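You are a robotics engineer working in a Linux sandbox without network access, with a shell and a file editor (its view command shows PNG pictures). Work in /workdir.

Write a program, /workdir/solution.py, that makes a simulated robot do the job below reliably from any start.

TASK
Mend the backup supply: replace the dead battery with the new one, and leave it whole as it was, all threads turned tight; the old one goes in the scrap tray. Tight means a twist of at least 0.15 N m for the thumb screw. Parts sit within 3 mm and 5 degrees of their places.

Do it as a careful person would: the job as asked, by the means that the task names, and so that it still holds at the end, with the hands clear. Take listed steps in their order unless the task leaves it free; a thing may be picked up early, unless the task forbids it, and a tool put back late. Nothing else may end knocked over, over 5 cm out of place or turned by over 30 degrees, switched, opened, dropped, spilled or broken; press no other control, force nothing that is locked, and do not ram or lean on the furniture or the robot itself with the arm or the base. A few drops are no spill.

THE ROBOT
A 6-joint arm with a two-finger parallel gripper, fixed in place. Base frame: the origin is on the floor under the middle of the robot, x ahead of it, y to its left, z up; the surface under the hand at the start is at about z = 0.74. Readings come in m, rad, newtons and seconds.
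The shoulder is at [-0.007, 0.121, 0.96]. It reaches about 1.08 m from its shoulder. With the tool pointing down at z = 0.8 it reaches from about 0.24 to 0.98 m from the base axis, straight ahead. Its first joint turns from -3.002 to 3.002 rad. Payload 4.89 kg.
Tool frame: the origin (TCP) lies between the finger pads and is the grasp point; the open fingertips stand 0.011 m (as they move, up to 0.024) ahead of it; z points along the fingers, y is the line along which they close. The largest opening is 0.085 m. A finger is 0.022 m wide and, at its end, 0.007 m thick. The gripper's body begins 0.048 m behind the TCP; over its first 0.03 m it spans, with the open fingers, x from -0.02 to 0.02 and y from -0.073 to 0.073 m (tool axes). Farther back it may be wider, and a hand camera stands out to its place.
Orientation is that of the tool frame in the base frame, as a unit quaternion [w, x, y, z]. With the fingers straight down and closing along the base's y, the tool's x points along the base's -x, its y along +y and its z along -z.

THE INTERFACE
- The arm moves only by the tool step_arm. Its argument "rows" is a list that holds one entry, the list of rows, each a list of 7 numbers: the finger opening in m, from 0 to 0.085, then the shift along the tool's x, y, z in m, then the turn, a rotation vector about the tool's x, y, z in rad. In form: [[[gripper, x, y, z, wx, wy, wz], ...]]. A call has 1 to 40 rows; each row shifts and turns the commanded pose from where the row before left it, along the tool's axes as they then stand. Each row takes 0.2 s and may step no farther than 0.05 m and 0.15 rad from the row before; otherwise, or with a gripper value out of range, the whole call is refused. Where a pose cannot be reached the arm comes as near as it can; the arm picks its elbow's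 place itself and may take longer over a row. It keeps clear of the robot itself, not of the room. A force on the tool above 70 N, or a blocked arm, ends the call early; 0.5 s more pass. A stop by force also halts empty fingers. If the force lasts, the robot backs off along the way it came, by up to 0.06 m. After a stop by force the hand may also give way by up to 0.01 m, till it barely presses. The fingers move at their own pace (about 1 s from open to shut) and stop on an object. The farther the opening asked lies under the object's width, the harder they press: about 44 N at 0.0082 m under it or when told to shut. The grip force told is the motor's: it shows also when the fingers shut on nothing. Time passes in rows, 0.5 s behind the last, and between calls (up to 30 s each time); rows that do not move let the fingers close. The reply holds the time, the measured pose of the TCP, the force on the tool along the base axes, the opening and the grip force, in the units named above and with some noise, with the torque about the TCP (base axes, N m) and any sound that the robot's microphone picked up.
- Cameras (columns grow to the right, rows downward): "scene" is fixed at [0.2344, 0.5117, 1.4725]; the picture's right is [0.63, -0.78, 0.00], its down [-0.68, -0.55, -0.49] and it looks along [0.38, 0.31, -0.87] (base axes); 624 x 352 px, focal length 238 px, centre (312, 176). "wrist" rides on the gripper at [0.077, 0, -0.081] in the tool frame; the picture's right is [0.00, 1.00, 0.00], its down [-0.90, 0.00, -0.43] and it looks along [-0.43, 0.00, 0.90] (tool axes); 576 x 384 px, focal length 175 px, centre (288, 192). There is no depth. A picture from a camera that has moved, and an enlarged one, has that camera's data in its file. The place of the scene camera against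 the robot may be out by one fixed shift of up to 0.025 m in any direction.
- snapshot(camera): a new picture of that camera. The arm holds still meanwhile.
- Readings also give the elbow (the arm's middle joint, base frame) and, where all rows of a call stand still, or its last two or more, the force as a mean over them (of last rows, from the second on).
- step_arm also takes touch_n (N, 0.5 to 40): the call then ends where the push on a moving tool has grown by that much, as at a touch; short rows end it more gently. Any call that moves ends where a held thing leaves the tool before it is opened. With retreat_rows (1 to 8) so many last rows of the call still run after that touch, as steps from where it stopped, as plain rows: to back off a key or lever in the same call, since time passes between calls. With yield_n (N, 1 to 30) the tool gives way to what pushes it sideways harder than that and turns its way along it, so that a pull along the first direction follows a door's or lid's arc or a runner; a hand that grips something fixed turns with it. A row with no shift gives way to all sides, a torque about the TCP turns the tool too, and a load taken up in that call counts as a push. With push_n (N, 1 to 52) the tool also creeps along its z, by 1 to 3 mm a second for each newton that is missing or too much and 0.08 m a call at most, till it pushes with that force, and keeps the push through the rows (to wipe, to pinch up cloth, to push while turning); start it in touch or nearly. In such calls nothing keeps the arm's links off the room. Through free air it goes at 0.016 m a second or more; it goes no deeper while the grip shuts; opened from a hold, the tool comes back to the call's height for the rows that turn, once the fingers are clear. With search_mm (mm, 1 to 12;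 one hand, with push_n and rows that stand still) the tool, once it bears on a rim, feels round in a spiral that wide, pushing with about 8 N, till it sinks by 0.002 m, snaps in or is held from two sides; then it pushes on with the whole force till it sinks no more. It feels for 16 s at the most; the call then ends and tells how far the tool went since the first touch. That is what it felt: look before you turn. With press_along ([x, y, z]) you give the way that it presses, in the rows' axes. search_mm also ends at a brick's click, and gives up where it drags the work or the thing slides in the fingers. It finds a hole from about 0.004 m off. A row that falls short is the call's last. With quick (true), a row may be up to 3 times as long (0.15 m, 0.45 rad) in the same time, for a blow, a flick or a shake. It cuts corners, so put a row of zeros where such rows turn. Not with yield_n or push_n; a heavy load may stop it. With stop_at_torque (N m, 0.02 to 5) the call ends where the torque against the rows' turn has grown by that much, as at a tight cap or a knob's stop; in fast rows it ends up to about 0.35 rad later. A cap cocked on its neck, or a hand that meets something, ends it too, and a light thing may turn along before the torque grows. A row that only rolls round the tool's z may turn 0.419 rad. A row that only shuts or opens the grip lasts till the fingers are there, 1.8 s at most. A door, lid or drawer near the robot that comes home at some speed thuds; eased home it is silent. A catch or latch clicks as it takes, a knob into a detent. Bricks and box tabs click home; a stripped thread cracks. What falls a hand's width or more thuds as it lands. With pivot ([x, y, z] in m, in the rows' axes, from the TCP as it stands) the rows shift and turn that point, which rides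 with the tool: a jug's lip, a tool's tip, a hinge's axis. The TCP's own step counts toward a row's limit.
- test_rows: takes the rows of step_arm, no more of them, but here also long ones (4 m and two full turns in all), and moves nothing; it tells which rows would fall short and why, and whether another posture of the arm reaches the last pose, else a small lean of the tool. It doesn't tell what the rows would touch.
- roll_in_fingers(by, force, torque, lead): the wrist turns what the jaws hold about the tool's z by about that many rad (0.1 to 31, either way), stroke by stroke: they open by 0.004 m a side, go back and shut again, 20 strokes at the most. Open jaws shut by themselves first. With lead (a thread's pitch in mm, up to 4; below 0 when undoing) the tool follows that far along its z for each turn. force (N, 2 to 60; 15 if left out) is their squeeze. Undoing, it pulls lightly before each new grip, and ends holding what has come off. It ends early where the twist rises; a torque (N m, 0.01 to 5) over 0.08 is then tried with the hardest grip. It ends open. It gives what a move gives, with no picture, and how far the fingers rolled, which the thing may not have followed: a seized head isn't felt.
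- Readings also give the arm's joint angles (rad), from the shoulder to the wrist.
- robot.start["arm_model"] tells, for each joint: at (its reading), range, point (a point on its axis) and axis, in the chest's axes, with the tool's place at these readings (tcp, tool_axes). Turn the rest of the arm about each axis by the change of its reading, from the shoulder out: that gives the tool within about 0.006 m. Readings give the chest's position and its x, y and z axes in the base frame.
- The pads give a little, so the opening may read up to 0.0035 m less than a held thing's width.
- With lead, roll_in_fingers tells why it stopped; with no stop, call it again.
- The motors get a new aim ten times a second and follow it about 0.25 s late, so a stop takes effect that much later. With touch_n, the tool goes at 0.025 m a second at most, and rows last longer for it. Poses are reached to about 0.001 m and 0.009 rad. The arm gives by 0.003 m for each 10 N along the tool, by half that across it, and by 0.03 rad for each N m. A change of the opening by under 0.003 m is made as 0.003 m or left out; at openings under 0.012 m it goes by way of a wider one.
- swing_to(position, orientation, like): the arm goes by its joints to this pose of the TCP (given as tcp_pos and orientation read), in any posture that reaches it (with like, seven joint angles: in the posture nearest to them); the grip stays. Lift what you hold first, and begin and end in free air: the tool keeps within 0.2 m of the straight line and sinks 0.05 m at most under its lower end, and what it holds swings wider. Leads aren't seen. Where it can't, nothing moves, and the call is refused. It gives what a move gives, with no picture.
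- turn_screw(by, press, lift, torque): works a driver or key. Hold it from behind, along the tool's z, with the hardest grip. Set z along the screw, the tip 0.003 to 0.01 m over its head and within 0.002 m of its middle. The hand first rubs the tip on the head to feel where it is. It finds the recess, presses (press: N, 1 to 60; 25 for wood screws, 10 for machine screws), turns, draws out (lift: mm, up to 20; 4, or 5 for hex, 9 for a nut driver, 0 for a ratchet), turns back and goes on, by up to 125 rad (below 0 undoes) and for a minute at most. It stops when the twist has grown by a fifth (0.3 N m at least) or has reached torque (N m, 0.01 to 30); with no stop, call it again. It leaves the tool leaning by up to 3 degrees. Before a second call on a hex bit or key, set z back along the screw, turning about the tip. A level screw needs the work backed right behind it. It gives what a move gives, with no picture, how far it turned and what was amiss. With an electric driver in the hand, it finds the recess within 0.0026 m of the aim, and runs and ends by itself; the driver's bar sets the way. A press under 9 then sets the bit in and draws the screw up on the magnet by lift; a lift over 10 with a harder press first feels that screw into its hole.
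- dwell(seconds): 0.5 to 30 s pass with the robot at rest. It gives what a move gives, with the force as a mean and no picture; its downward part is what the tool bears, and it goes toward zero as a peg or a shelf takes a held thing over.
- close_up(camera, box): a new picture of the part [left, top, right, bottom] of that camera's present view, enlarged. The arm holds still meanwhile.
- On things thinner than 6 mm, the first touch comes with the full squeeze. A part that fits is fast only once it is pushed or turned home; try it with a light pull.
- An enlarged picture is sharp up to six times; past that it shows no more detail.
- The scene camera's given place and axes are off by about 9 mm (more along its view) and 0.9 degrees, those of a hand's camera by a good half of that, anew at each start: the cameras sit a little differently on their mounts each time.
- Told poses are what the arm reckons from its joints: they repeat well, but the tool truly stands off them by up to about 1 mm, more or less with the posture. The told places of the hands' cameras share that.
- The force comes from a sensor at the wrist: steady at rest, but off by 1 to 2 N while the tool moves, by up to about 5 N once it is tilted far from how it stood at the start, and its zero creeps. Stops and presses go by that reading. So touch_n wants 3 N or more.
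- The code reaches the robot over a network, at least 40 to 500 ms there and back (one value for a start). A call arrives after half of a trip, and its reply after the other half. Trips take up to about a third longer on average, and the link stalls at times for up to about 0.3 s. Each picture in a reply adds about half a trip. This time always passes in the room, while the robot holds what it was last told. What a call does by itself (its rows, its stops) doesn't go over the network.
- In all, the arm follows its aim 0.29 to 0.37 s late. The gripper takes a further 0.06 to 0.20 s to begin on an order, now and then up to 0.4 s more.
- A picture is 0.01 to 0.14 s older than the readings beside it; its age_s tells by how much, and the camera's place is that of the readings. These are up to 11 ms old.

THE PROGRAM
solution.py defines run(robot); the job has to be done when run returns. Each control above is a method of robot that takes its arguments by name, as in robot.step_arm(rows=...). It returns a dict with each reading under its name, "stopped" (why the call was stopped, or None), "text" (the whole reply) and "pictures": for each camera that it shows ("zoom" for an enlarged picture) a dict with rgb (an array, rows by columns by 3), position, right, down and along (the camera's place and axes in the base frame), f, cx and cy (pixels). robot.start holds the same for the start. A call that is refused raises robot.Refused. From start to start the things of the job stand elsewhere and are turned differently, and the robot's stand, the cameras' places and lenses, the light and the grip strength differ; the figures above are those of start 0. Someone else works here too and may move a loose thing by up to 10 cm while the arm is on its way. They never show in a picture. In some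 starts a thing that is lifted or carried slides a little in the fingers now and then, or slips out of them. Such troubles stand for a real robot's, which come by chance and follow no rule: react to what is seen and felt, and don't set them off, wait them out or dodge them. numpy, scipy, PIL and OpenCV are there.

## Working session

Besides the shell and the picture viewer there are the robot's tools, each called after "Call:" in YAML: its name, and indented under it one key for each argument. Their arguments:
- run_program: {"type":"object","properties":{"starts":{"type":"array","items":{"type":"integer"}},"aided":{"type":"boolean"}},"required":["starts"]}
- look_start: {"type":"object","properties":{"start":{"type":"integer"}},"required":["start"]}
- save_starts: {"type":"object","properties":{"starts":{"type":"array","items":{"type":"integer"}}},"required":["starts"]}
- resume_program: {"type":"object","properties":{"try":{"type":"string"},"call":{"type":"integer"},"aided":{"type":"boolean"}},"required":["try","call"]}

Start 0 reads:
t: 0.0
tcp_pos: [0.4254, 0.3553, 1.0709]
orientation: [-0.001, 0.0, 1.0, 0.0]
force: [0.0, 0.0, 0.0]
moment: [0.0, 0.0, 0.0]
finger_gap: 0.0851
gripper_force: 0.1
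joint angles: [0.506, 0.016, 0.0, 1.74, 1.754, 1.571, 0.504]
elbow: [0.0621, 0.009, 1.3848]
chest position: [-0.0, -0.0002, 0.96]
chest axes: [[1.0, 0.0, 0.0], [0.0, 1.0, 0.0], [0.0, 0.0, 1.0]]
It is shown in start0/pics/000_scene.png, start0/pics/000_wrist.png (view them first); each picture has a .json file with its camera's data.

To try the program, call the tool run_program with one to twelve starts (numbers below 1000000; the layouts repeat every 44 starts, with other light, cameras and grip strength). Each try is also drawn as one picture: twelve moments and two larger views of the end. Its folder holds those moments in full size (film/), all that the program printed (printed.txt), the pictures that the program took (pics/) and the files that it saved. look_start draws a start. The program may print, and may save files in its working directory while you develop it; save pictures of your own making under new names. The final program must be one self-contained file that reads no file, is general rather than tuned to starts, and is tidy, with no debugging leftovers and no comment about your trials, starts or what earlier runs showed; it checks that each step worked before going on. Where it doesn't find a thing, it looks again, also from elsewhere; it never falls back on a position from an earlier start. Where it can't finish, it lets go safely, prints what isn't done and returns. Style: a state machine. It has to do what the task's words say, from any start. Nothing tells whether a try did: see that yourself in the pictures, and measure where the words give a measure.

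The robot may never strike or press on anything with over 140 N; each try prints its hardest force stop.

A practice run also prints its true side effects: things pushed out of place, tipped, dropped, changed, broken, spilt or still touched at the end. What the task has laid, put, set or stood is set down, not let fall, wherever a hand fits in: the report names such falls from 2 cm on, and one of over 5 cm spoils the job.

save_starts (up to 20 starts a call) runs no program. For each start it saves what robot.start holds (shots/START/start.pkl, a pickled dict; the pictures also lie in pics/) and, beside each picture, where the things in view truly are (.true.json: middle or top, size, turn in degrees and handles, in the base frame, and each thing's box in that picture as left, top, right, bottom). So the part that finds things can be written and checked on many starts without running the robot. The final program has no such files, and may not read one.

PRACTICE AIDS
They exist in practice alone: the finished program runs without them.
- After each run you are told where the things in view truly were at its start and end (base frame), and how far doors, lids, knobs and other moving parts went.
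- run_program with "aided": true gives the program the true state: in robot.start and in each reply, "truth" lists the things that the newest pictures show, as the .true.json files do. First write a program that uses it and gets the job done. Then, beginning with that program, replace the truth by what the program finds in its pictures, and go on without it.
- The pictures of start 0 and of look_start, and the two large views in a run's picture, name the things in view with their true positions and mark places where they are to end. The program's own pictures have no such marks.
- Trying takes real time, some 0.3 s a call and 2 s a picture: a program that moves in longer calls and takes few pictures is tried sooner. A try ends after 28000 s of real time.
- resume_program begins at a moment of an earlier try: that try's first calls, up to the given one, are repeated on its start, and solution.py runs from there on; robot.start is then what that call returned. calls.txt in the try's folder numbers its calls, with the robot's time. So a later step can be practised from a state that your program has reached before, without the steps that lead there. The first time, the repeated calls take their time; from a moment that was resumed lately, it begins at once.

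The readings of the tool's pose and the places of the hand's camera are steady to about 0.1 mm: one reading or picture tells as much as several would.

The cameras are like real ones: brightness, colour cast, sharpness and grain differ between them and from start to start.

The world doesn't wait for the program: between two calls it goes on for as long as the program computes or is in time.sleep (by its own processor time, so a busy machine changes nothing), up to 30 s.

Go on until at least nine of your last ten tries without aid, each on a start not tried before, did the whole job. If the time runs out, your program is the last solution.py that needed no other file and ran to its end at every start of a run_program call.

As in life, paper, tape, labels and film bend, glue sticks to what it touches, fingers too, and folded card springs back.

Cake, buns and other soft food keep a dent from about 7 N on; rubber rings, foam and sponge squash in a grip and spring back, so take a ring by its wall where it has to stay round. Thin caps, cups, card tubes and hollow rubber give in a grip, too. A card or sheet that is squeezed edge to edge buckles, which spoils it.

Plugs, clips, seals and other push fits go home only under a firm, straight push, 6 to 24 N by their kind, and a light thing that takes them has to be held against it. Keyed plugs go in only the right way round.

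```bash
cd /workdir; ls -laR . | head -50; cat start0/pics/*.json
```

```text
.:
total 16
drwxr-xr-x  4 agent agent 4096 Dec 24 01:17 .
drwxr-xr-x 22 root  root  4096 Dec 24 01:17 ..
drwxr-xr-x  2 agent agent 4096 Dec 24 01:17 pics
drwxr-xr-x  3 agent agent 4096 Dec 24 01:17 start0

./pics:
total 8
drwxr-xr-x 2 agent agent 4096 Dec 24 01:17 .
drwxr-xr-x 4 agent agent 4096 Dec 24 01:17 ..

./start0:
total 12
drwxr-xr-x 3 agent agent 4096 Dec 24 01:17 .
drwxr-xr-x 4 agent agent 4096 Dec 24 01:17 ..
drwxr-xr-x 2 agent agent 4096 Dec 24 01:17 pics

./start0/pics:
total 620
drwxr-xr-x 2 agent agent   4096 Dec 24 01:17 .
drwxr-xr-x 3 agent agent   4096 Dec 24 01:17 ..
-rw-r--r-- 1 agent agent    198 Jan  1  1970 000_scene.json
-rw-r--r-- 1 agent agent 296520 Jan  1  1970 000_scene.png
-rw-r--r-- 1 agent agent    188 Jan  1  1970 000_wrist.json
-rw-r--r-- 1 agent agent 319000 Jan  1  1970 000_wrist.png
{"position": [0.2344, 0.5117, 1.4725], "right": [0.6306, -0.7761, 0.0], "down": [-0.6762, -0.5494, -0.4908], "along": [0.3809, 0.3095, -0.8713], "f": 238.3, "cx": 312.0, "cy": 176.0, "age_s": 0.109}{"position": [0.3482, 0.356, 1.1532], "right": [-0.001, 1.0, 0.0], "down": [0.903, 0.0009, 0.4297], "along": [0.4297, 0.0005, -0.903], "f": 175.3, "cx": 288.0, "cy": 192.0, "age_s": 0.098}
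```

View /workdir/start0/pics/000_scene.png

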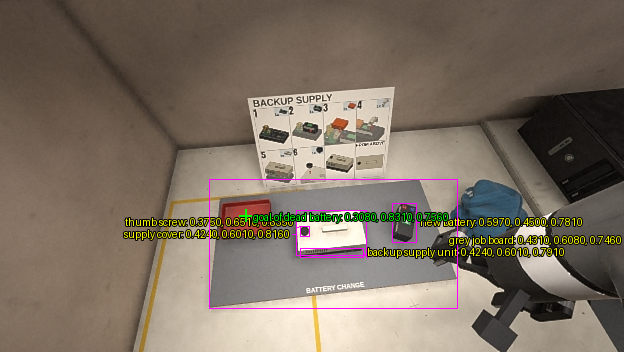

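View /workdir/start0/pics/000_wrist.png

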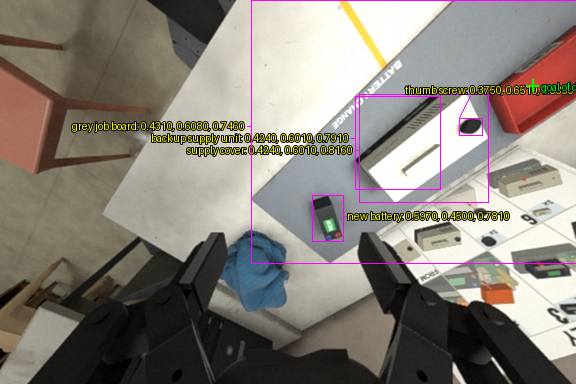

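Call:
save_starts:
  starts: [0,1,2,3,4,5,6,7,8,9,10,11,12,13,14,15,16,17,18,19]

```text
shots/0: start.pkl, pics/000_scene.true.json, pics/000_wrist.true.json
shots/1: start.pkl, pics/000_scene.true.json, pics/000_wrist.true.json
shots/2: start.pkl, pics/000_scene.true.json, pics/000_wrist.true.json
shots/3: start.pkl, pics/000_scene.true.json, pics/000_wrist.true.json
shots/4: start.pkl, pics/000_scene.true.json, pics/000_wrist.true.json
shots/5: start.pkl, pics/000_scene.true.json, pics/000_wrist.true.json
shots/6: start.pkl, pics/000_scene.true.json, pics/000_wrist.true.json
shots/7: start.pkl, pics/000_scene.true.json, pics/000_wrist.true.json
shots/8: start.pkl, pics/000_scene.true.json, pics/000_wrist.true.json
shots/9: start.pkl, pics/000_scene.true.json, pics/000_wrist.true.json
shots/10: start.pkl, pics/000_scene.true.json, pics/000_wrist.true.json
shots/11: start.pkl, pics/000_scene.true.json, pics/000_wrist.true.json
shots/12: start.pkl, pics/000_scene.true.json, pics/000_wrist.true.json
shots/13: start.pkl, pics/000_scene.true.json, pics/000_wrist.true.json
shots/14: start.pkl, pics/000_scene.true.json, pics/000_wrist.true.json
shots/15: start.pkl, pics/000_scene.true.json, pics/000_wrist.true.json
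shots/16: start.pkl, pics/000_scene.true.json, pics/000_wrist.true.json
shots/17: start.pkl, pics/000_scene.true.json, pics/000_wrist.true.json
shots/18: start.pkl, pics/000_scene.true.json, pics/000_wrist.true.json
shots/19: start.pkl, pics/000_scene.true.json, pics/000_wrist.true.json
```

```bash
cd /workdir; nproc; free -g; python3 -c "import numpy,scipy,cv2,PIL,sys;print(sys.version,numpy.__version__,scipy.__version__,cv2.__version__,PIL.__version__)"; pip list 2>/dev/null
```

```text
2
               total        used        free      shared  buff/cache   available
Mem:               3           0           3           0           0           3
Swap:              0           0           0
3.13.15 (main, Aug  5 2026, 12:25:43) [GCC 15.3.0] 2.3.5 1.16.1 4.12.0 12.3.0
```

```bash
cd /workdir; ls shots/0 shots/0/pics; cat shots/0/pics/*.true.json; python3 -c "
import pickle
d=pickle.load(open('shots/0/start.pkl','rb'))
for k,v in d.items():
    if k!='pictures': print(k,v)
    else:
        for c,p in v.items(): print(c,{a:(b if a!='rgb' else b.shape) for a,b in p.items()})
"
python3 - <<'E'
from PIL import Image
for c,(w,h) in (('scene',(624,352)),('wrist',(576,384))):
    im=Image.new('RGB',(w*3,h*4))
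    for i in range(12):
        im.paste(Image.open(f'shots/{i}/pics/000_{c}.png'),((i%3)*w,(i//3)*h))
    im.save(f'pics/m_{c}.png')
E
```

```text
shots/0:
pics
start.pkl

shots/0/pics:
000_scene.json
000_scene.png
000_scene.true.json
000_wrist.json
000_wrist.png
000_wrist.true.json
{"time_s": 0.0, "things": [{"name": "new battery", "centre": [0.597, 0.45, 0.781], "size": [0.097, 0.043, 0.059], "yaw": -159.0, "tilt": 0, "foot_top_z": [0.752, 0.81], "box": [392, 203, 416, 242]}, {"name": "supply cover", "centre": [0.424, 0.601, 0.816], "size": [0.18, 0.096, 0.065], "yaw": -45.0, "tilt": 0, "foot_top_z": [0.784, 0.849], "box": [296, 210, 366, 255]}, {"name": "thumb screw", "centre": [0.375, 0.651, 0.835], "size": [0.024, 0.024, 0.026], "yaw": -45.0, "tilt": 0, "foot_top_z": [0.822, 0.848], "box": [300, 226, 309, 236]}, {"name": "ups scrap", "top": [0.308, 0.831, 0.756], "size": [0.144, 0.104], "yaw": -45.0}, {"name": "backup supply unit", "centre": [0.424, 0.601, 0.791], "size": [0.18, 0.096, 0.078], "yaw": -45.0, "tilt": 0, "foot_top_z": [0.752, 0.83], "box": [300, 248, 363, 257]}, {"name": "grey job board", "centre": [0.431, 0.608, 0.746], "size": [0.68, 0.32, 0.012], "yaw": -45.0, "tilt": 0, "foot_top_z": [0.74, 0.752], "box": [209, 179, 457, 308]}]}{"time_s": 0.0, "things": [{"name": "new battery", "centre": [0.597, 0.45, 0.781], "size": [0.097, 0.043, 0.059], "yaw": -159.0, "tilt": 0, "foot_top_z": [0.752, 0.81], "box": [312, 195, 343, 241]}, {"name": "supply cover", "centre": [0.424, 0.601, 0.816], "size": [0.18, 0.096, 0.065], "yaw": -45.0, "tilt": 0, "foot_top_z": [0.784, 0.849], "box": [359, 94, 488, 202]}, {"name": "thumb screw", "centre": [0.375, 0.651, 0.835], "size": [0.024, 0.024, 0.026], "yaw": -45.0, "tilt": 0, "foot_top_z": [0.822, 0.848], "box": [459, 118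, 482, 135]}, {"name": "ups scrap", "top": [0.308, 0.831, 0.756], "size": [0.144, 0.104], "yaw": -45.0}, {"name": "backup supply unit", "centre": [0.424, 0.601, 0.791], "size": [0.18, 0.096, 0.078], "yaw": -45.0, "tilt": 0, "foot_top_z": [0.752, 0.83], "box": [355, 96, 440, 189]}, {"name": "grey job board", "centre": [0.431, 0.608, 0.746], "size": [0.68, 0.32, 0.012], "yaw": -45.0, "tilt": 0, "foot_top_z": [0.74, 0.752], "box": [251, 0, 576, 263]}]}stopped None
text t: 0.0
tcp_pos: [0.4254, 0.3553, 1.0709]
orientation: [-0.001, 0.0, 1.0, 0.0]
force: [0.0, 0.0, 0.0]
moment: [0.0, 0.0, 0.0]
finger_gap: 0.0851
gripper_force: 0.1
joint angles: [0.506, 0.016, 0.0, 1.74, 1.754, 1.571, 0.504]
elbow: [0.0621, 0.009, 1.3848]
chest position: [-0.0, -0.0002, 0.96]
chest axes: [[1.0, 0.0, 0.0], [0.0, 1.0, 0.0], [0.0, 0.0, 1.0]]
t 0.0
tcp_pos [0.4254, 0.3553, 1.0709]
orientation [-0.001, 0.0, 1.0, 0.0]
force [0.0, 0.0, 0.0]
moment [0.0, 0.0, 0.0]
finger_gap 0.0851
gripper_force 0.1
joint angles [0.506, 0.016, 0.0, 1.74, 1.754, 1.571, 0.504]
elbow [0.0621, 0.009, 1.3848]
chest position [-0.0, -0.0002, 0.96]
chest axes [[1.0, 0.0, 0.0], [0.0, 1.0, 0.0], [0.0, 0.0, 1.0]]
scene {'position': array([0.2344, 0.5117, 1.4725]), 'right': array([ 0.6306, -0.7761,  0.    ]), 'down': array([-0.6762, -0.5494, -0.4908]), 'along': array([ 0.3809,  0.3095, -0.8713]), 'f': 238.3, 'cx': 312.0, 'cy': 176.0, 'age_s': 0.109, 'rgb': (352, 624, 3)}
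wrist {'position': array([0.3482, 0.356 , 1.1532]), 'right': array([-0.001,  1.   ,  0.   ]), 'down': array([9.030e-01, 9.000e-04, 4.297e-01]), 'along': array([ 4.297e-01,  5.000e-04, -9.030e-01]), 'f': 175.3, 'cx': 288.0, 'cy': 192.0, 'age_s': 0.098, 'rgb': (384, 576, 3)}
arm_model {'at': [0.50545, 0.01536, 0.0, 1.73992, 1.7544, 1.57045, 0.50475], 'range': [[-2.96706, 2.96706], [-1.65806, 1.95477], [0.0, 0.0], [0.03491, 2.86234], [-1.15192, 4.76475], [-2.96706, 2.96706], [-3.05433, 3.05433]], 'point': [[0.06, 0.0, 0.0], [-0.0068, 0.1207, 0.0], [-0.0068, 0.1207, 0.0], [0.0623, 0.0093, 0.4249], [0.3995, 0.1959, 0.353], [0.338, 0.307, 0.353], [0.4254, 0.3554, 0.2529]], 'axis': [[0.0, 0.0, 1.0], [-0.4842, 0.875, 0.0], [0.0, 0.0, 0.0], [-0.4842, 0.875, 0.0], [0.4842, -0.875, 0.0], [-0.875, -0.4842, 0.0009], [-0.001, -0.0001, -1.0]], 'slides': [False, False, False, False, False, False, False], 'tcp': [0.4253, 0.3554, 0.1109], 'tool_axes': [[-1.0, -0.0006, 0.001], [-0.0006, 1.0, -0.0001], [-0.001, -0.0001, -1.0]]}
```

View /workdir/pics/m_scene.png

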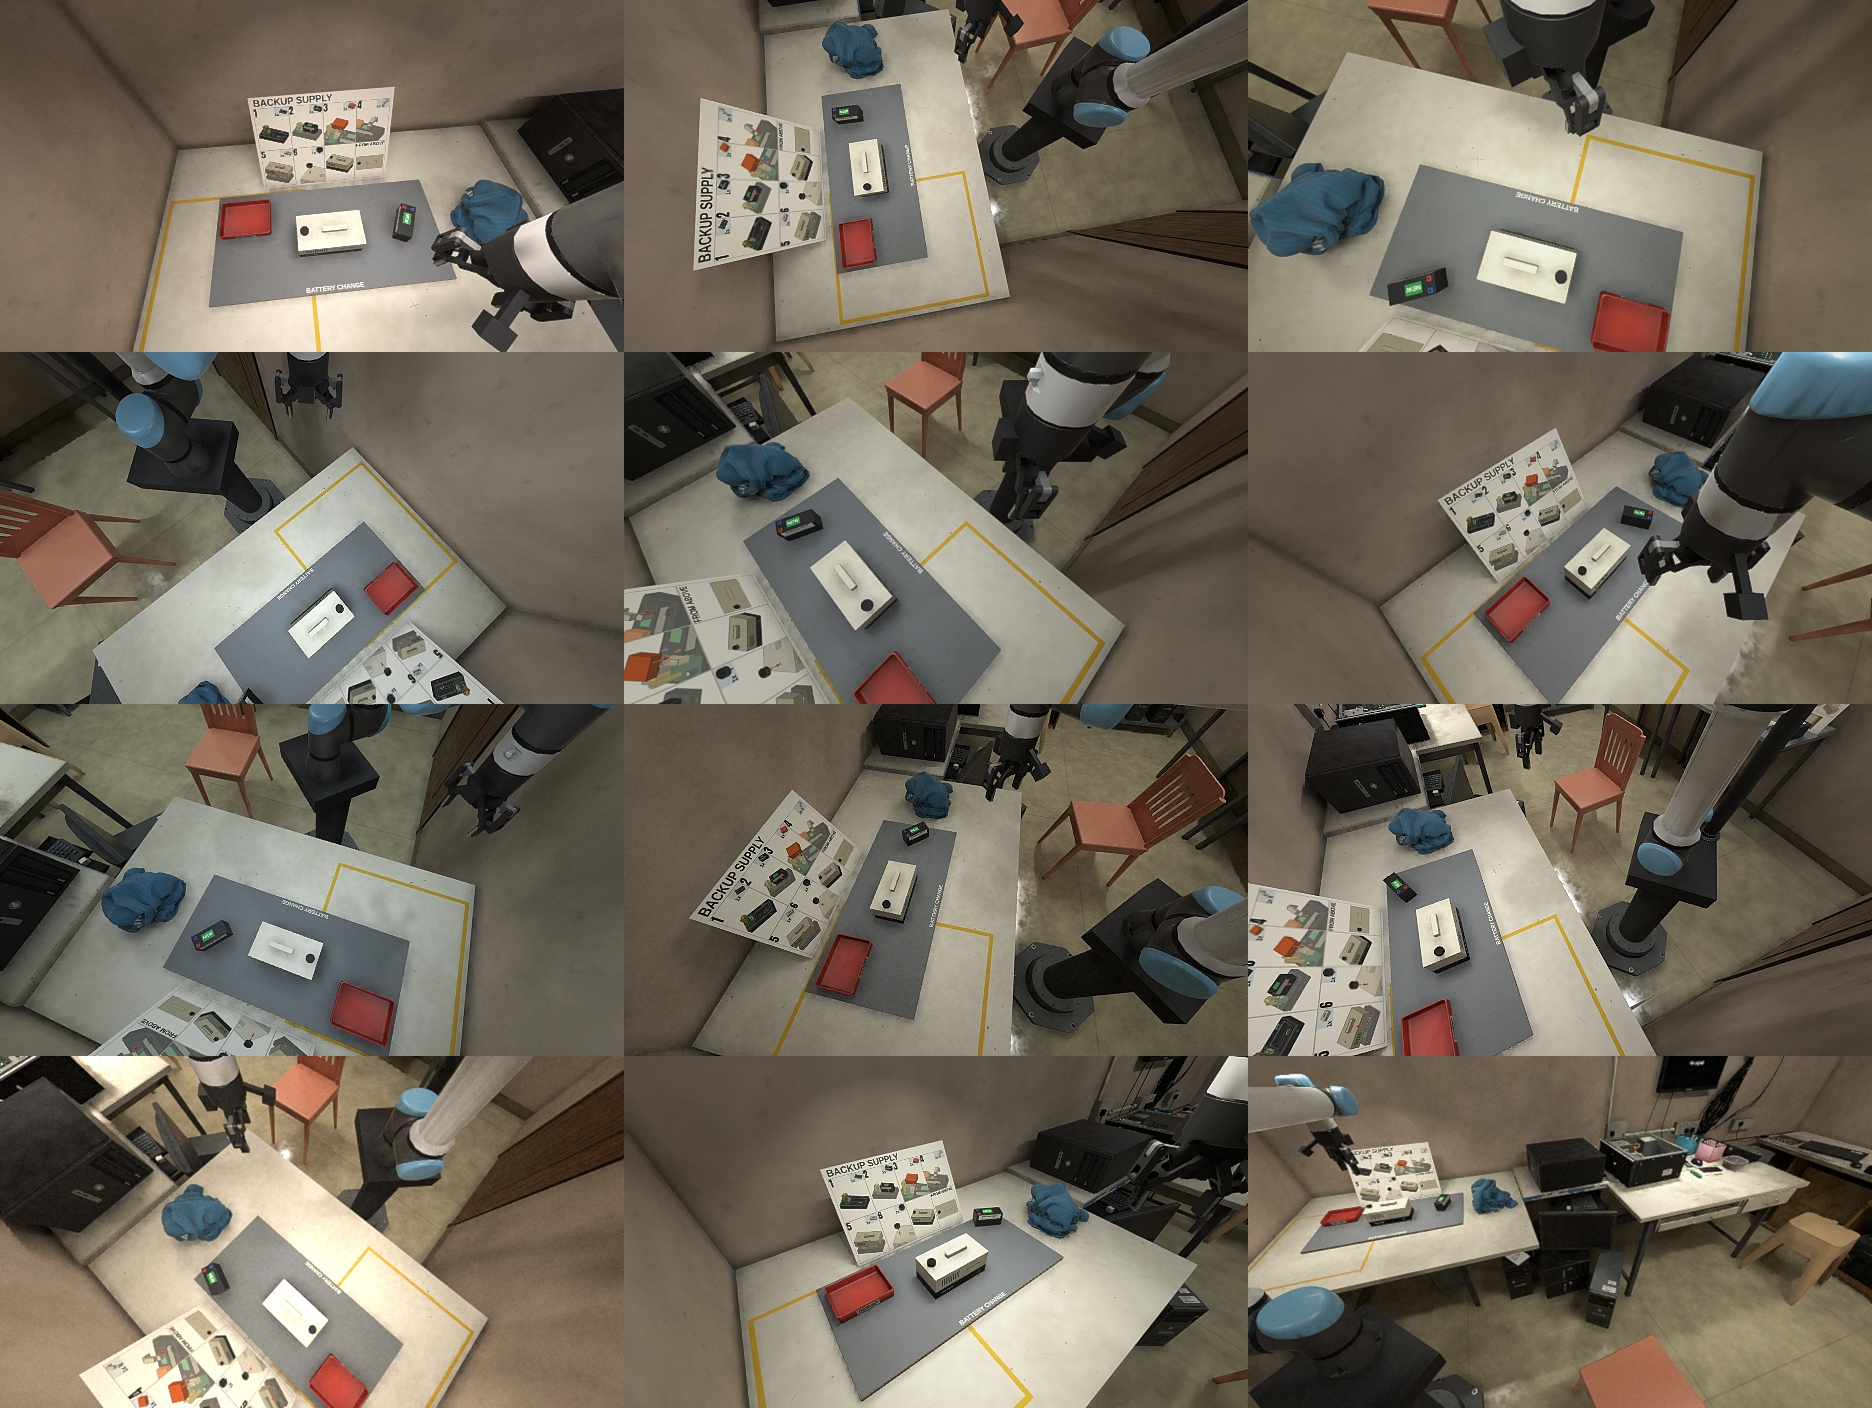

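View /workdir/pics/m_wrist.png

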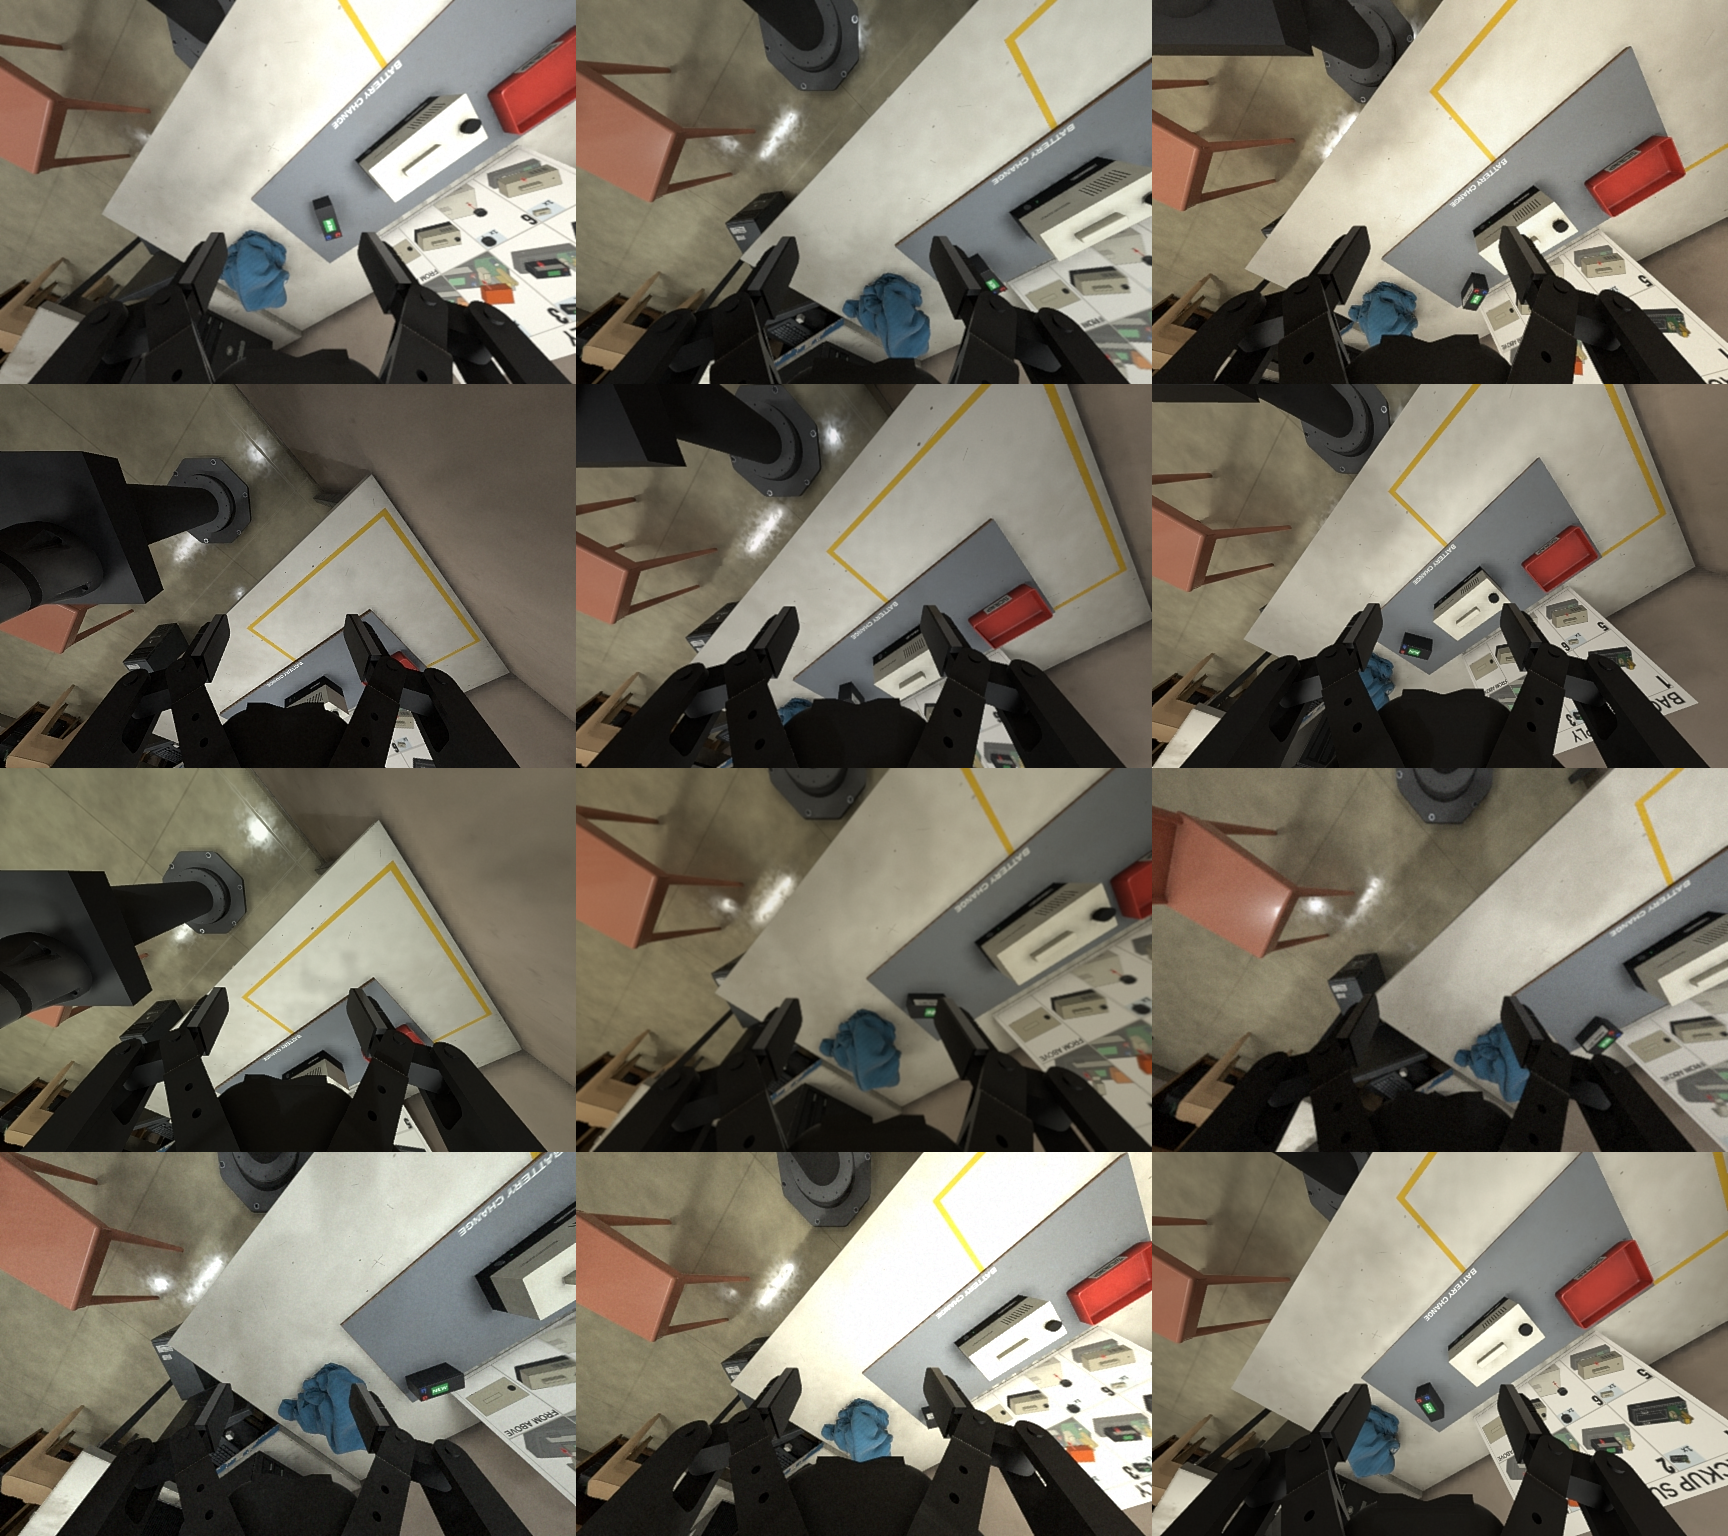

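```bash
cd /workdir; python3 - <<'E'
import json,pickle,numpy as np
for i in range(20):
    T={}
    for c in ('scene','wrist'):
        for t in json.load(open(f'shots/{i}/pics/000_{c}.true.json'))['things']: T[t['name']]=t
    d=pickle.load(open(f'shots/{i}/start.pkl','rb'))
    u=T.get('backup supply unit',T['supply cover']);a=np.radians(u['yaw']);R=np.array([[np.cos(a),np.sin(a)],[-np.sin(a),np.cos(a)]])
    s=f"{i} tcp{d['tcp_pos']} unit{u['centre']} {u['yaw']} f{d['pictures']['wrist']['f']} {d['pictures']['scene']['f']}"
    for n in ('new battery','thumb screw','ups scrap','grey job board'):
        if n in T:
            t=T[n];p=np.array(t.get('centre',t.get('top')))
            s+=f" |{n[:5]} {np.round(R@(p[:2]-u['centre'][:2]),3)} {t['yaw']-u['yaw']}"
    print(s, set(T)-{'new battery','thumb screw','ups scrap','grey job board','supply cover','backup supply unit'})
    print('     ',[T[n]['size'] for n in sorted(T)], np.round(d['pictures']['wrist']['position']-d['tcp_pos'],4), d['pictures']['wrist']['along'])
E
cat > solution.py <<'E'
import numpy as np
from PIL import Image
def run(robot):
    r=robot.close_up(camera='scene',box=[240,80,400,190])
    print(r['text'])
    for b in ([250,100,330,148],[320,98,400,146],[250,142,330,190],[320,138,400,186],[285,200,385,262]):
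        r=robot.close_up(camera='scene',box=b)
    print({k:(v if k!='rgb' else v.shape) for k,v in r['pictures']['zoom'].items()})
    print(dir(robot))
E
```

```text
0 tcp[0.4254, 0.3553, 1.0709] unit[0.424, 0.601, 0.791] -45.0 f175.3 238.3 |new b [0.229 0.016] -114.0 |thumb [-0.07   0.001] 0.0 |ups s [-0.245  0.081] 0.0 |grey  [0.   0.01] 0.0 set()
      [[0.18, 0.096, 0.078], [0.68, 0.32, 0.012], [0.097, 0.043, 0.059], [0.18, 0.096, 0.065], [0.024, 0.024, 0.026], [0.144, 0.104]] [-0.0772  0.0007  0.0823] [ 4.297e-01  5.000e-04 -9.030e-01]
1 tcp[0.3911, 0.2487, 1.0173] unit[0.495, 0.672, 0.816] -45.0 f175.3 191.8 |new b [0.225 0.061] -92.0 |thumb [-0.07  -0.001] 0.0 |ups s [-0.245  0.08 ] 0.0 set()
      [[0.097, 0.043, 0.059], [0.18, 0.096, 0.065], [0.024, 0.024, 0.026], [0.144, 0.104]] [-0.0775  0.0005  0.0823] [ 4.312e-01 -5.000e-04 -9.023e-01]
2 tcp[0.3178, 0.3452, 1.0359] unit[0.495, 0.53, 0.791] -45.0 f175.3 219.1 |new b [0.222 0.11 ] 29.0 |thumb [-0.071 -0.   ] 0.0 |ups s [-0.245  0.08 ] 0.0 |grey  [0.   0.01] 0.0 set()
      [[0.18, 0.096, 0.078], [0.68, 0.32, 0.012], [0.097, 0.043, 0.059], [0.18, 0.096, 0.065], [0.024, 0.024, 0.026], [0.144, 0.104]] [-0.076  -0.0003  0.0828] [ 4.296e-01  1.000e-04 -9.031e-01]
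3 tcp[0.0278, 0.4464, 1.0342] unit[0.566, 0.53, 0.816] -45.0 f175.3 188.7 |new b [0.331 0.068] -81.0 |thumb [-0.071  0.   ] 0.0 |ups s [-0.245  0.08 ] 0.0 set()
      [[0.097, 0.043, 0.059], [0.18, 0.096, 0.065], [0.024, 0.024, 0.026], [0.144, 0.104]] [-0.0766  0.0006  0.0826] [ 0.4288 -0.0035 -0.9034]
4 tcp[0.2832, 0.4427, 1.0197] unit[0.601, 0.566, 0.791] -45.0 f175.3 210.0 |new b [0.248 0.021] -110.0 |thumb [-0.069  0.   ] 0.0 |ups s [-0.245  0.079] 0.0 |grey  [0.   0.01] 0.0 set()
      [[0.18, 0.096, 0.078], [0.68, 0.32, 0.012], [0.097, 0.043, 0.059], [0.18, 0.096, 0.065], [0.024, 0.024, 0.026], [0.144, 0.104]] [-0.0777  0.      0.0824] [ 0.4285 -0.0012 -0.9035]
5 tcp[0.401, 0.4866, 1.1075] unit[0.601, 0.566, 0.791] -45.0 f175.3 254.0 |new b [0.235 0.013] 115.0 |thumb [-0.069  0.   ] 0.0 |ups s [-0.245  0.079] 0.0 |grey  [0.   0.01] 0.0 set()
      [[0.18, 0.096, 0.078], [0.68, 0.32, 0.012], [0.097, 0.043, 0.059], [0.18, 0.096, 0.065], [0.024, 0.024, 0.026], [0.144, 0.104]] [-0.0776 -0.0006  0.0823] [ 0.4287 -0.0027 -0.9034]
6 tcp[-0.0337, 0.4917, 1.0256] unit[0.46, 0.566, 0.816] -45.0 f175.3 217.6 |new b [0.229 0.035] -129.0 |thumb [-0.07  -0.001] 0.0 |ups s [-0.245  0.079] 0.0 set()
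      [[0.097, 0.043, 0.059], [0.18, 0.096, 0.065], [0.024, 0.024, 0.026], [0.144, 0.104]] [-0.0774  0.0008  0.0826] [ 4.311e-01 -9.000e-04 -9.024e-01]
7 tcp[0.5716, 0.2166, 1.0626] unit[0.601, 0.566, 0.816] -45.0 f175.3 226.3 |new b [0.27  0.006] -46.0 |thumb [-0.069  0.   ] 0.0 |ups s [-0.245  0.079] 0.0 set()
      [[0.097, 0.043, 0.059], [0.18, 0.096, 0.065], [0.024, 0.024, 0.026], [0.144, 0.104]] [-0.0767 -0.0009  0.0825] [ 4.284e-01  3.000e-04 -9.036e-01]
8 tcp[0.5602, -0.0138, 1.0559] unit[0.636, 0.53, 0.816] -45.0 f175.3 230.9 |new b [0.242 0.112] 26.0 |thumb [-0.07   0.001] 0.0 |ups s [-0.245  0.081] 0.0 set()
      [[0.097, 0.043, 0.059], [0.18, 0.096, 0.065], [0.024, 0.024, 0.026], [0.144, 0.104]] [-0.0776 -0.0001  0.0826] [ 4.291e-01 -7.000e-04 -9.033e-01]
9 tcp[0.5508, 0.1059, 1.0381] unit[0.459, 0.566, 0.816] -45.0 f175.3 190.7 |new b [0.271 0.108] 161.0 |thumb [-0.069  0.   ] 0.0 |ups s [-0.245  0.081] 0.0 {'blue staff t-shirt'}Traceback (most recent call last):
  File "<stdin>", line 14, in <module>
KeyError: 'size'
```

Call:
run_program:
  starts: [0]
  aided: true

```text
start 0: the program ran to its end; ended at 3 s after 6 calls; force stops 0; side effects: none; picture: runs/002_start0/film.png
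truly, at the start (base frame, m): new battery middle [0.597, 0.45, 0.781], turned -159.0 degrees; supply cover middle [0.424, 0.601, 0.816], turned -45.0 degrees; thumb screw middle [0.375, 0.651, 0.835], turned -45.0 degrees; ups scrap top [0.308, 0.831, 0.756], turned -45.0 degrees; backup supply unit middle [0.424, 0.601, 0.791], turned -45.0 degrees; grey job board middle [0.431, 0.608, 0.746], turned -45.0 degrees
truly, at the end (base frame, m): new battery middle [0.597, 0.45, 0.781], turned -159.0 degrees; supply cover middle [0.424, 0.601, 0.816], turned -45.0 degrees; thumb screw middle [0.375, 0.651, 0.835], turned -45.0 degrees; ups scrap top [0.308, 0.831, 0.756], turned -45.0 degrees; backup supply unit middle [0.424, 0.601, 0.791], turned -45.0 degrees; grey job board middle [0.431, 0.608, 0.746], turned -45.0 degrees
3.20 times; it has an f, cx and cy of its own
{'position': array([0.2344, 0.5117, 1.4725]), 'right': array([ 0.6306, -0.7761,  0.    ]), 'down': array([-0.6762, -0.5494, -0.4908]), 'along': array([ 0.3809,  0.3095, -0.8713]), 'f': 1353.1, 'cx': 181.4, 'cy': -136.3, 'age_s': 0.088, 'rgb': (352, 624, 3)}
['Refused', '__class__', '__delattr__', '__dict__', '__dir__', '__doc__', '__eq__', '__firstlineno__', '__format__', '__ge__', '__getattr__', '__getattribute__', '__getstate__', '__gt__', '__hash__', '__init__', '__init_subclass__', '__le__', '__lt__', '__module__', '__ne__', '__new__', '__reduce__', '__reduce_ex__', '__repr__', '__setattr__', '__sizeof__', '__static_attributes__', '__str__', '__subclasshook__', '__weakref__', '_answer', '_n', 'start']
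```

```bash
cd /workdir; ls -R runs/002_start0; cat runs/002_start0/printed.txt runs/002_start0/calls.txt; cat > mont.py <<'E'
import sys
from PIL import Image
out=sys.argv[1]; n=int(sys.argv[2]); fs=sys.argv[3:]
ims=[Image.open(f).convert('RGB') for f in fs]
w=max(i.width for i in ims);h=max(i.height for i in ims)
im=Image.new('RGB',(w*n,h*((len(ims)+n-1)//n)))
for k,i in enumerate(ims): im.paste(i,((k%n)*w,(k//n)*h))
im.save(out)
E
python3 mont.py pics/m.png 2 runs/002_start0/pics/*zoom*.png
python3 - <<'E'
import json,pickle,numpy as np
for i in range(9,20):
    T={}
    for c in ('scene','wrist'):
        for t in json.load(open(f'shots/{i}/pics/000_{c}.true.json'))['things']: T[t['name']]=t
    d=pickle.load(open(f'shots/{i}/start.pkl','rb'))
    u=T.get('backup supply unit',T['supply cover']);a=np.radians(u['yaw']);R=np.array([[np.cos(a),np.sin(a)],[-np.sin(a),np.cos(a)]])
    s=f"{i} tcp{d['tcp_pos']} unit{u['centre']} {u['yaw']} f{d['pictures']['wrist']['f']} {d['pictures']['scene']['f']}"
    for n in ('new battery','thumb screw','ups scrap','grey job board'):
        if n in T:
            t=T[n];p=np.array(t.get('centre',t.get('top')))
            s+=f" |{n[:5]} {np.round(R@(p[:2]-u['centre'][:2]),3)} {t['yaw']-u['yaw']}"
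    print(s, [T[n] for n in set(T)-{'new battery','thumb screw','ups scrap','grey job board','supply cover','backup supply unit'}])
E
```

```text
runs/002_start0:
calls.txt
film
film.png
pics
printed.txt
solution.py

runs/002_start0/film:
00_0s.png
01_0s.png
02_0s.png
03_0s.png
04_0s.png
05_0s.png
06_3s.png
07_3s.png
08_3s.png
09_3s.png
10_3s.png
11_3s.png

runs/002_start0/pics:
000_scene.json
000_scene.png
000_wrist.json
000_wrist.png
001_zoom.json
001_zoom.png
002_zoom.json
002_zoom.png
003_zoom.json
003_zoom.png
004_zoom.json
004_zoom.png
005_zoom.json
005_zoom.png
006_zoom.json
006_zoom.png
3.20 times; it has an f, cx and cy of its own
{'position': array([0.2344, 0.5117, 1.4725]), 'right': array([ 0.6306, -0.7761,  0.    ]), 'down': array([-0.6762, -0.5494, -0.4908]), 'along': array([ 0.3809,  0.3095, -0.8713]), 'f': 1353.1, 'cx': 181.4, 'cy': -136.3, 'age_s': 0.088, 'rgb': (352, 624, 3)}
['Refused', '__class__', '__delattr__', '__dict__', '__dir__', '__doc__', '__eq__', '__firstlineno__', '__format__', '__ge__', '__getattr__', '__getattribute__', '__getstate__', '__gt__', '__hash__', '__init__', '__init_subclass__', '__le__', '__lt__', '__module__', '__ne__', '__new__', '__reduce__', '__reduce_ex__', '__repr__', '__setattr__', '__sizeof__', '__static_attributes__', '__str__', '__subclasshook__', '__weakref__', '_answer', '_n', 'start']
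1 0.2 s close_up
2 0.8 s close_up
3 1.3 s close_up
4 1.9 s close_up
5 2.4 s close_up
6 3.0 s close_up
9 tcp[0.5508, 0.1059, 1.0381] unit[0.459, 0.566, 0.816] -45.0 f175.3 190.7 |new b [0.271 0.108] 161.0 |thumb [-0.069  0.   ] 0.0 |ups s [-0.245  0.081] 0.0 [{'name': 'blue staff t-shirt', 'centre': [0.808, 0.22, 0.784], 'corners': [[0.939, 0.209, 0.742], [0.799, 0.319, 0.801], [0.694, 0.207, 0.743], [0.866, 0.071, 0.747]], 'top_z': 0.884, 'own_corners': [[0.747, 0.149, 0.743], [0.802, 0.241, 0.742], [0.842, 0.072, 0.752], [0.717, 0.214, 0.741]], 'lies_open': 0.12, 'neck': [0.908, 0.276, 0.745], 'box': [278, 210, 367, 303]}]
10 tcp[0.4668, 0.1912, 1.0961] unit[0.566, 0.53, 0.816] -45.0 f175.3 244.8 |new b [0.262 0.122] -27.0 |thumb [-0.071  0.   ] 0.0 |ups s [-0.245  0.08 ] 0.0 []
11 tcp[0.4398, 0.4487, 1.0832] unit[0.53, 0.566, 0.791] -45.0 f175.3 229.3 |new b [0.242 0.037] 71.0 |thumb [-0.069  0.   ] 0.0 |ups s [-0.245  0.08 ] 0.0 |grey  [0.   0.01] 0.0 []
12 tcp[0.2269, 0.4678, 1.1121] unit[0.566, 0.53, 0.816] -45.0 f175.3 259.4 |new b [0.296 0.067] 87.0 |thumb [-0.071  0.   ] 0.0 |ups s [-0.245  0.08 ] 0.0 []
13 tcp[0.304, 0.3849, 1.0101] unit[0.565, 0.601, 0.791] -45.0 f175.3 265.5 |new b [0.26  0.131] -93.0 |thumb [-0.07   0.001] 0.0 |ups s [-0.245  0.081] 0.0 |grey  [0.001 0.011] 0.0 []
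14 tcp[0.1224, 0.6059, 1.0285] unit[0.495, 0.531, 0.816] -45.0 f175.3 188.7 |new b [0.288 0.042] -22.0 |thumb [-0.07  -0.001] 0.0 |ups s [-0.245  0.079] 0.0 [{'name': 'scrap tray', 'centre': [0.378, 0.76, 0.767], 'size': [0.15, 0.11, 0.03], 'yaw': -45.0, 'tilt': 0, 'foot_top_z': [0.752, 0.782], 'box': [311, 219, 380, 278]}]
15 tcp[0.4051, 0.3153, 1.0329] unit[0.601, 0.566, 0.791] -45.0 f175.3 264.9 |new b [0.318 0.141] 7.0 |thumb [-0.069  0.   ] 0.0 |ups s [-0.245  0.079] 0.0 |grey  [0.   0.01] 0.0 []
16 tcp[0.5198, 0.1856, 1.092] unit[0.566, 0.672, 0.816] -45.0 f175.3 254.3 |new b [0.269 0.011] -124.0 |thumb [-0.07  -0.001] 0.0 |ups s [-0.245  0.08 ] 0.0 []
17 tcp[0.5109, 0.3572, 1.0186] unit[0.601, 0.566, 0.791] -45.0 f175.3 264.8 |new b [0.228 0.107] 111.0 |thumb [-0.07  -0.001] 0.0 |ups s [-0.245  0.08 ] 0.0 |grey  [0.   0.01] 0.0 []
18 tcp[0.2781, 0.4238, 1.0903] unit[0.53, 0.566, 0.791] -45.0 f175.3 222.1 |new b [0.228 0.054] 74.0 |thumb [-0.069  0.   ] 0.0 |ups s [-0.244  0.08 ] 0.0 []
19 tcp[0.2846, 0.4388, 1.0962] unit[0.566, 0.53, 0.791] -45.0 f175.3 199.3 |new b [0.226 0.116] -95.0 |thumb [-0.071  0.   ] 0.0 |ups s [-0.245  0.08 ] 0.0 []
```

View /workdir/pics/m.png

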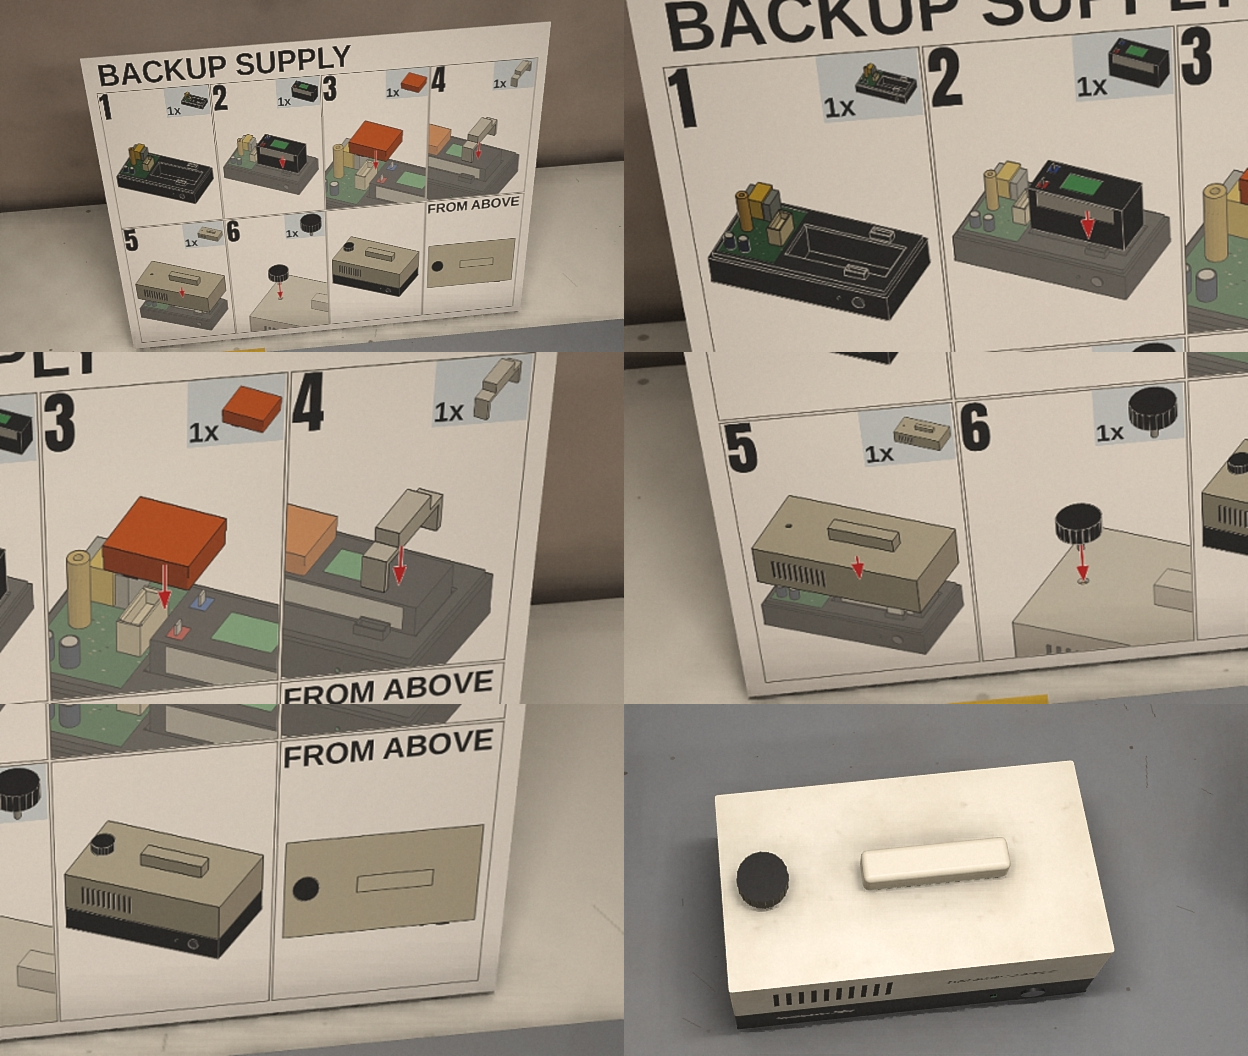

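```bash
cd /workdir; mkdir -p dev; cat > dev/lib0.py <<'E'
import numpy as np, pickle, os, time
from scipy.spatial.transform import Rotation as Rot
np.set_printoptions(precision=4,suppress=True,linewidth=200)
def q2R(q): return Rot.from_quat([q[1],q[2],q[3],q[0]]).as_matrix()
def Rz(a): return Rot.from_rotvec([0,0,a]).as_matrix()
def down(a):
    "tool down, tool x (camera side) pointing at heading a"
    return Rz(a)@np.diag([1.,-1,-1])
class X:
    def __init__(s,robot,U=None,g=None):
        s.r=robot; s.last=robot.start; s.g=g if g is not None else 0.085; s.T={}
        s.note(robot.start)
        if 'tcp_pos' not in s.last: s.last=robot.dwell(seconds=0.5)
        if U is None:
            c=s.T['supply cover']['centre']; U=(c[0],c[1])
        s.o=np.array([U[0],U[1],0.752]); s.RU=Rz(np.radians(-45))
    def note(s,r):
        if 'tcp_pos' in r: s.last=r
        t=r.get('truth')
        if t:
            if isinstance(t,dict): t=t.get('things',t)
            for x in t: s.T[x['name']]=x
        return r
    def W(s,p): return s.o+s.RU@(np.array(p,float)/1000)
    def L(s,p): return s.RU.T@(np.array(p)-s.o)*1000
    def O(s,deg): return s.RU@down(np.radians(deg))
    @property
    def p(s): return np.array(s.last['tcp_pos'])
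    @property
    def R(s): return q2R(s.last['orientation'])
    def show(s,tag,r=None):
        r=r or s.last
        R=s.RU.T@s.R
        extra=[l for l in r['text'].split('\n') if l.split(':')[0] not in ('t','tcp_pos','orientation','force','moment','finger_gap','gripper_force','joint angles','elbow','chest position','chest axes')]
        print(f"#{s.r._n if False else ''}{tag} t={r['t']} p={np.round(s.L(s.p),1)} yaw={np.degrees(np.arctan2(R[1,0],R[0,0])):.1f} z={np.round(R[:2,2],3)} F={np.round(s.RU.T@r['force'],1)} M={np.round(s.RU.T@r['moment'],2)} gap={r['finger_gap']*1000:.1f} gf={r['gripper_force']} j6={r['joint angles'][-1]} stop={r['stopped']}",extra)
    def rows(s,P,R,g,step=0.04,turn=0.14):
        p0,R0=s.p,s.R
        w=Rot.from_matrix(R0.T@R).as_rotvec()
        n=int(max(1,np.ceil(np.linalg.norm(P-p0)/step),np.ceil(np.linalg.norm(w)/turn)))
        out=[];Rc=R0
        for i in range(n):
            out.append([g,*(Rc.T@(P-p0)/n),*(w/n)]);Rc=Rc@Rot.from_rotvec(w/n).as_matrix()
        return [[float(v) for v in r] for r in out]
    def go(s,p,deg=None,g=None,step=40,tag='go',R=None,hold=0,**kw):
        if g is not None: s.g=g/1000
        if R is None: R=s.R if deg is None else s.O(deg)
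        rows=s.rows(s.W(p),R,s.g,step/1000)+[[s.g,0,0,0,0,0,0]]*hold
        s.note(s.r.step_arm(rows=[rows],**kw)); s.show(tag); return s.last
    def grip(s,g,n=1,**kw):
        s.g=g/1000
        s.note(s.r.step_arm(rows=[[[s.g,0,0,0,0,0,0]]*n],**kw)); s.show('grip'); return s.last
    def call(s,name,**kw):
        r=s.note(getattr(s.r,name)(**kw)); s.show(name,r); return r
    def snap(s,c='wrist'): return s.note(s.r.snapshot(camera=c))
    def zoom(s,p,half,c='wrist'):
        "close-up round unit point p (mm) with half-height in mm"
        if c=='wrist':
            R=s.R; pos=s.p+R@[.077,0,-.081]; A=np.array([R@[0,1,0],R@[-.903,0,-.43],R@[-.43,0,.903]]); f,cx,cy=175.3,288,192
        else:
            if not hasattr(s,'sc'): s.sc=s.snap('scene')['pictures']['scene']
            k=s.sc; pos=k['position'];A=np.array([k['right'],k['down'],k['along']]);f,cx,cy=k['f'],k['cx'],k['cy']
        v=A@(s.W(p)-pos);u=cx+f*v[0]/v[2];w=cy+f*v[1]/v[2];h=min(f*half/1000/v[2],cy);b=h*cx/cy
        u=np.clip(u,b,2*cx-b);w=np.clip(w,h,2*cy-h)
        return s.note(s.r.close_up(camera=c,box=[float(u-b),float(w-h),float(u+b),float(w+h)]))
    def truth(s,*names):
        for n,t in s.T.items():
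            if names and not any(k in n for k in names): continue
            c=t.get('centre',t.get('top'))
            print('   T',n,np.round(s.L(c),1),t.get('size'),'yaw',t.get('yaw',0)+45,'tilt',t.get('tilt'),np.round((np.array(t.get('foot_top_z',[0,0]))-.752)*1000),{k:v for k,v in t.items() if k not in('name','centre','size','yaw','tilt','foot_top_z','box','top')})
E
cat > mk.sh <<'E'
#!/bin/bash
cat /workdir/dev/lib0.py - > /workdir/solution.py
E
chmod +x mk.sh; ./mk.sh <<'E'
def run(robot):
    print(os.getcwd(), os.path.exists('/workdir/dev'))
    x=X(robot); x.truth()
    x.go([-70,0,200],-90)
    x.snap(); x.zoom([0,0,80],90)
    x.go([-70,0,120],-90,g=45)
    x.snap(); x.zoom([-70,0,90],30)
    x.go([-70,0,106],-90,touch_n=5)
    x.zoom([-70,0,90],30)
    x.grip(18)
    x.zoom([-70,0,90],30)
    x.call('roll_in_fingers',by=-6.3,lead=-1,torque=0.5)
    x.snap();x.truth('screw')
    x.call('roll_in_fingers',by=-31,lead=-1)
    x.snap();x.truth('screw')
    x.zoom([-70,0,90],30)
E
```

```text
(no output)
```

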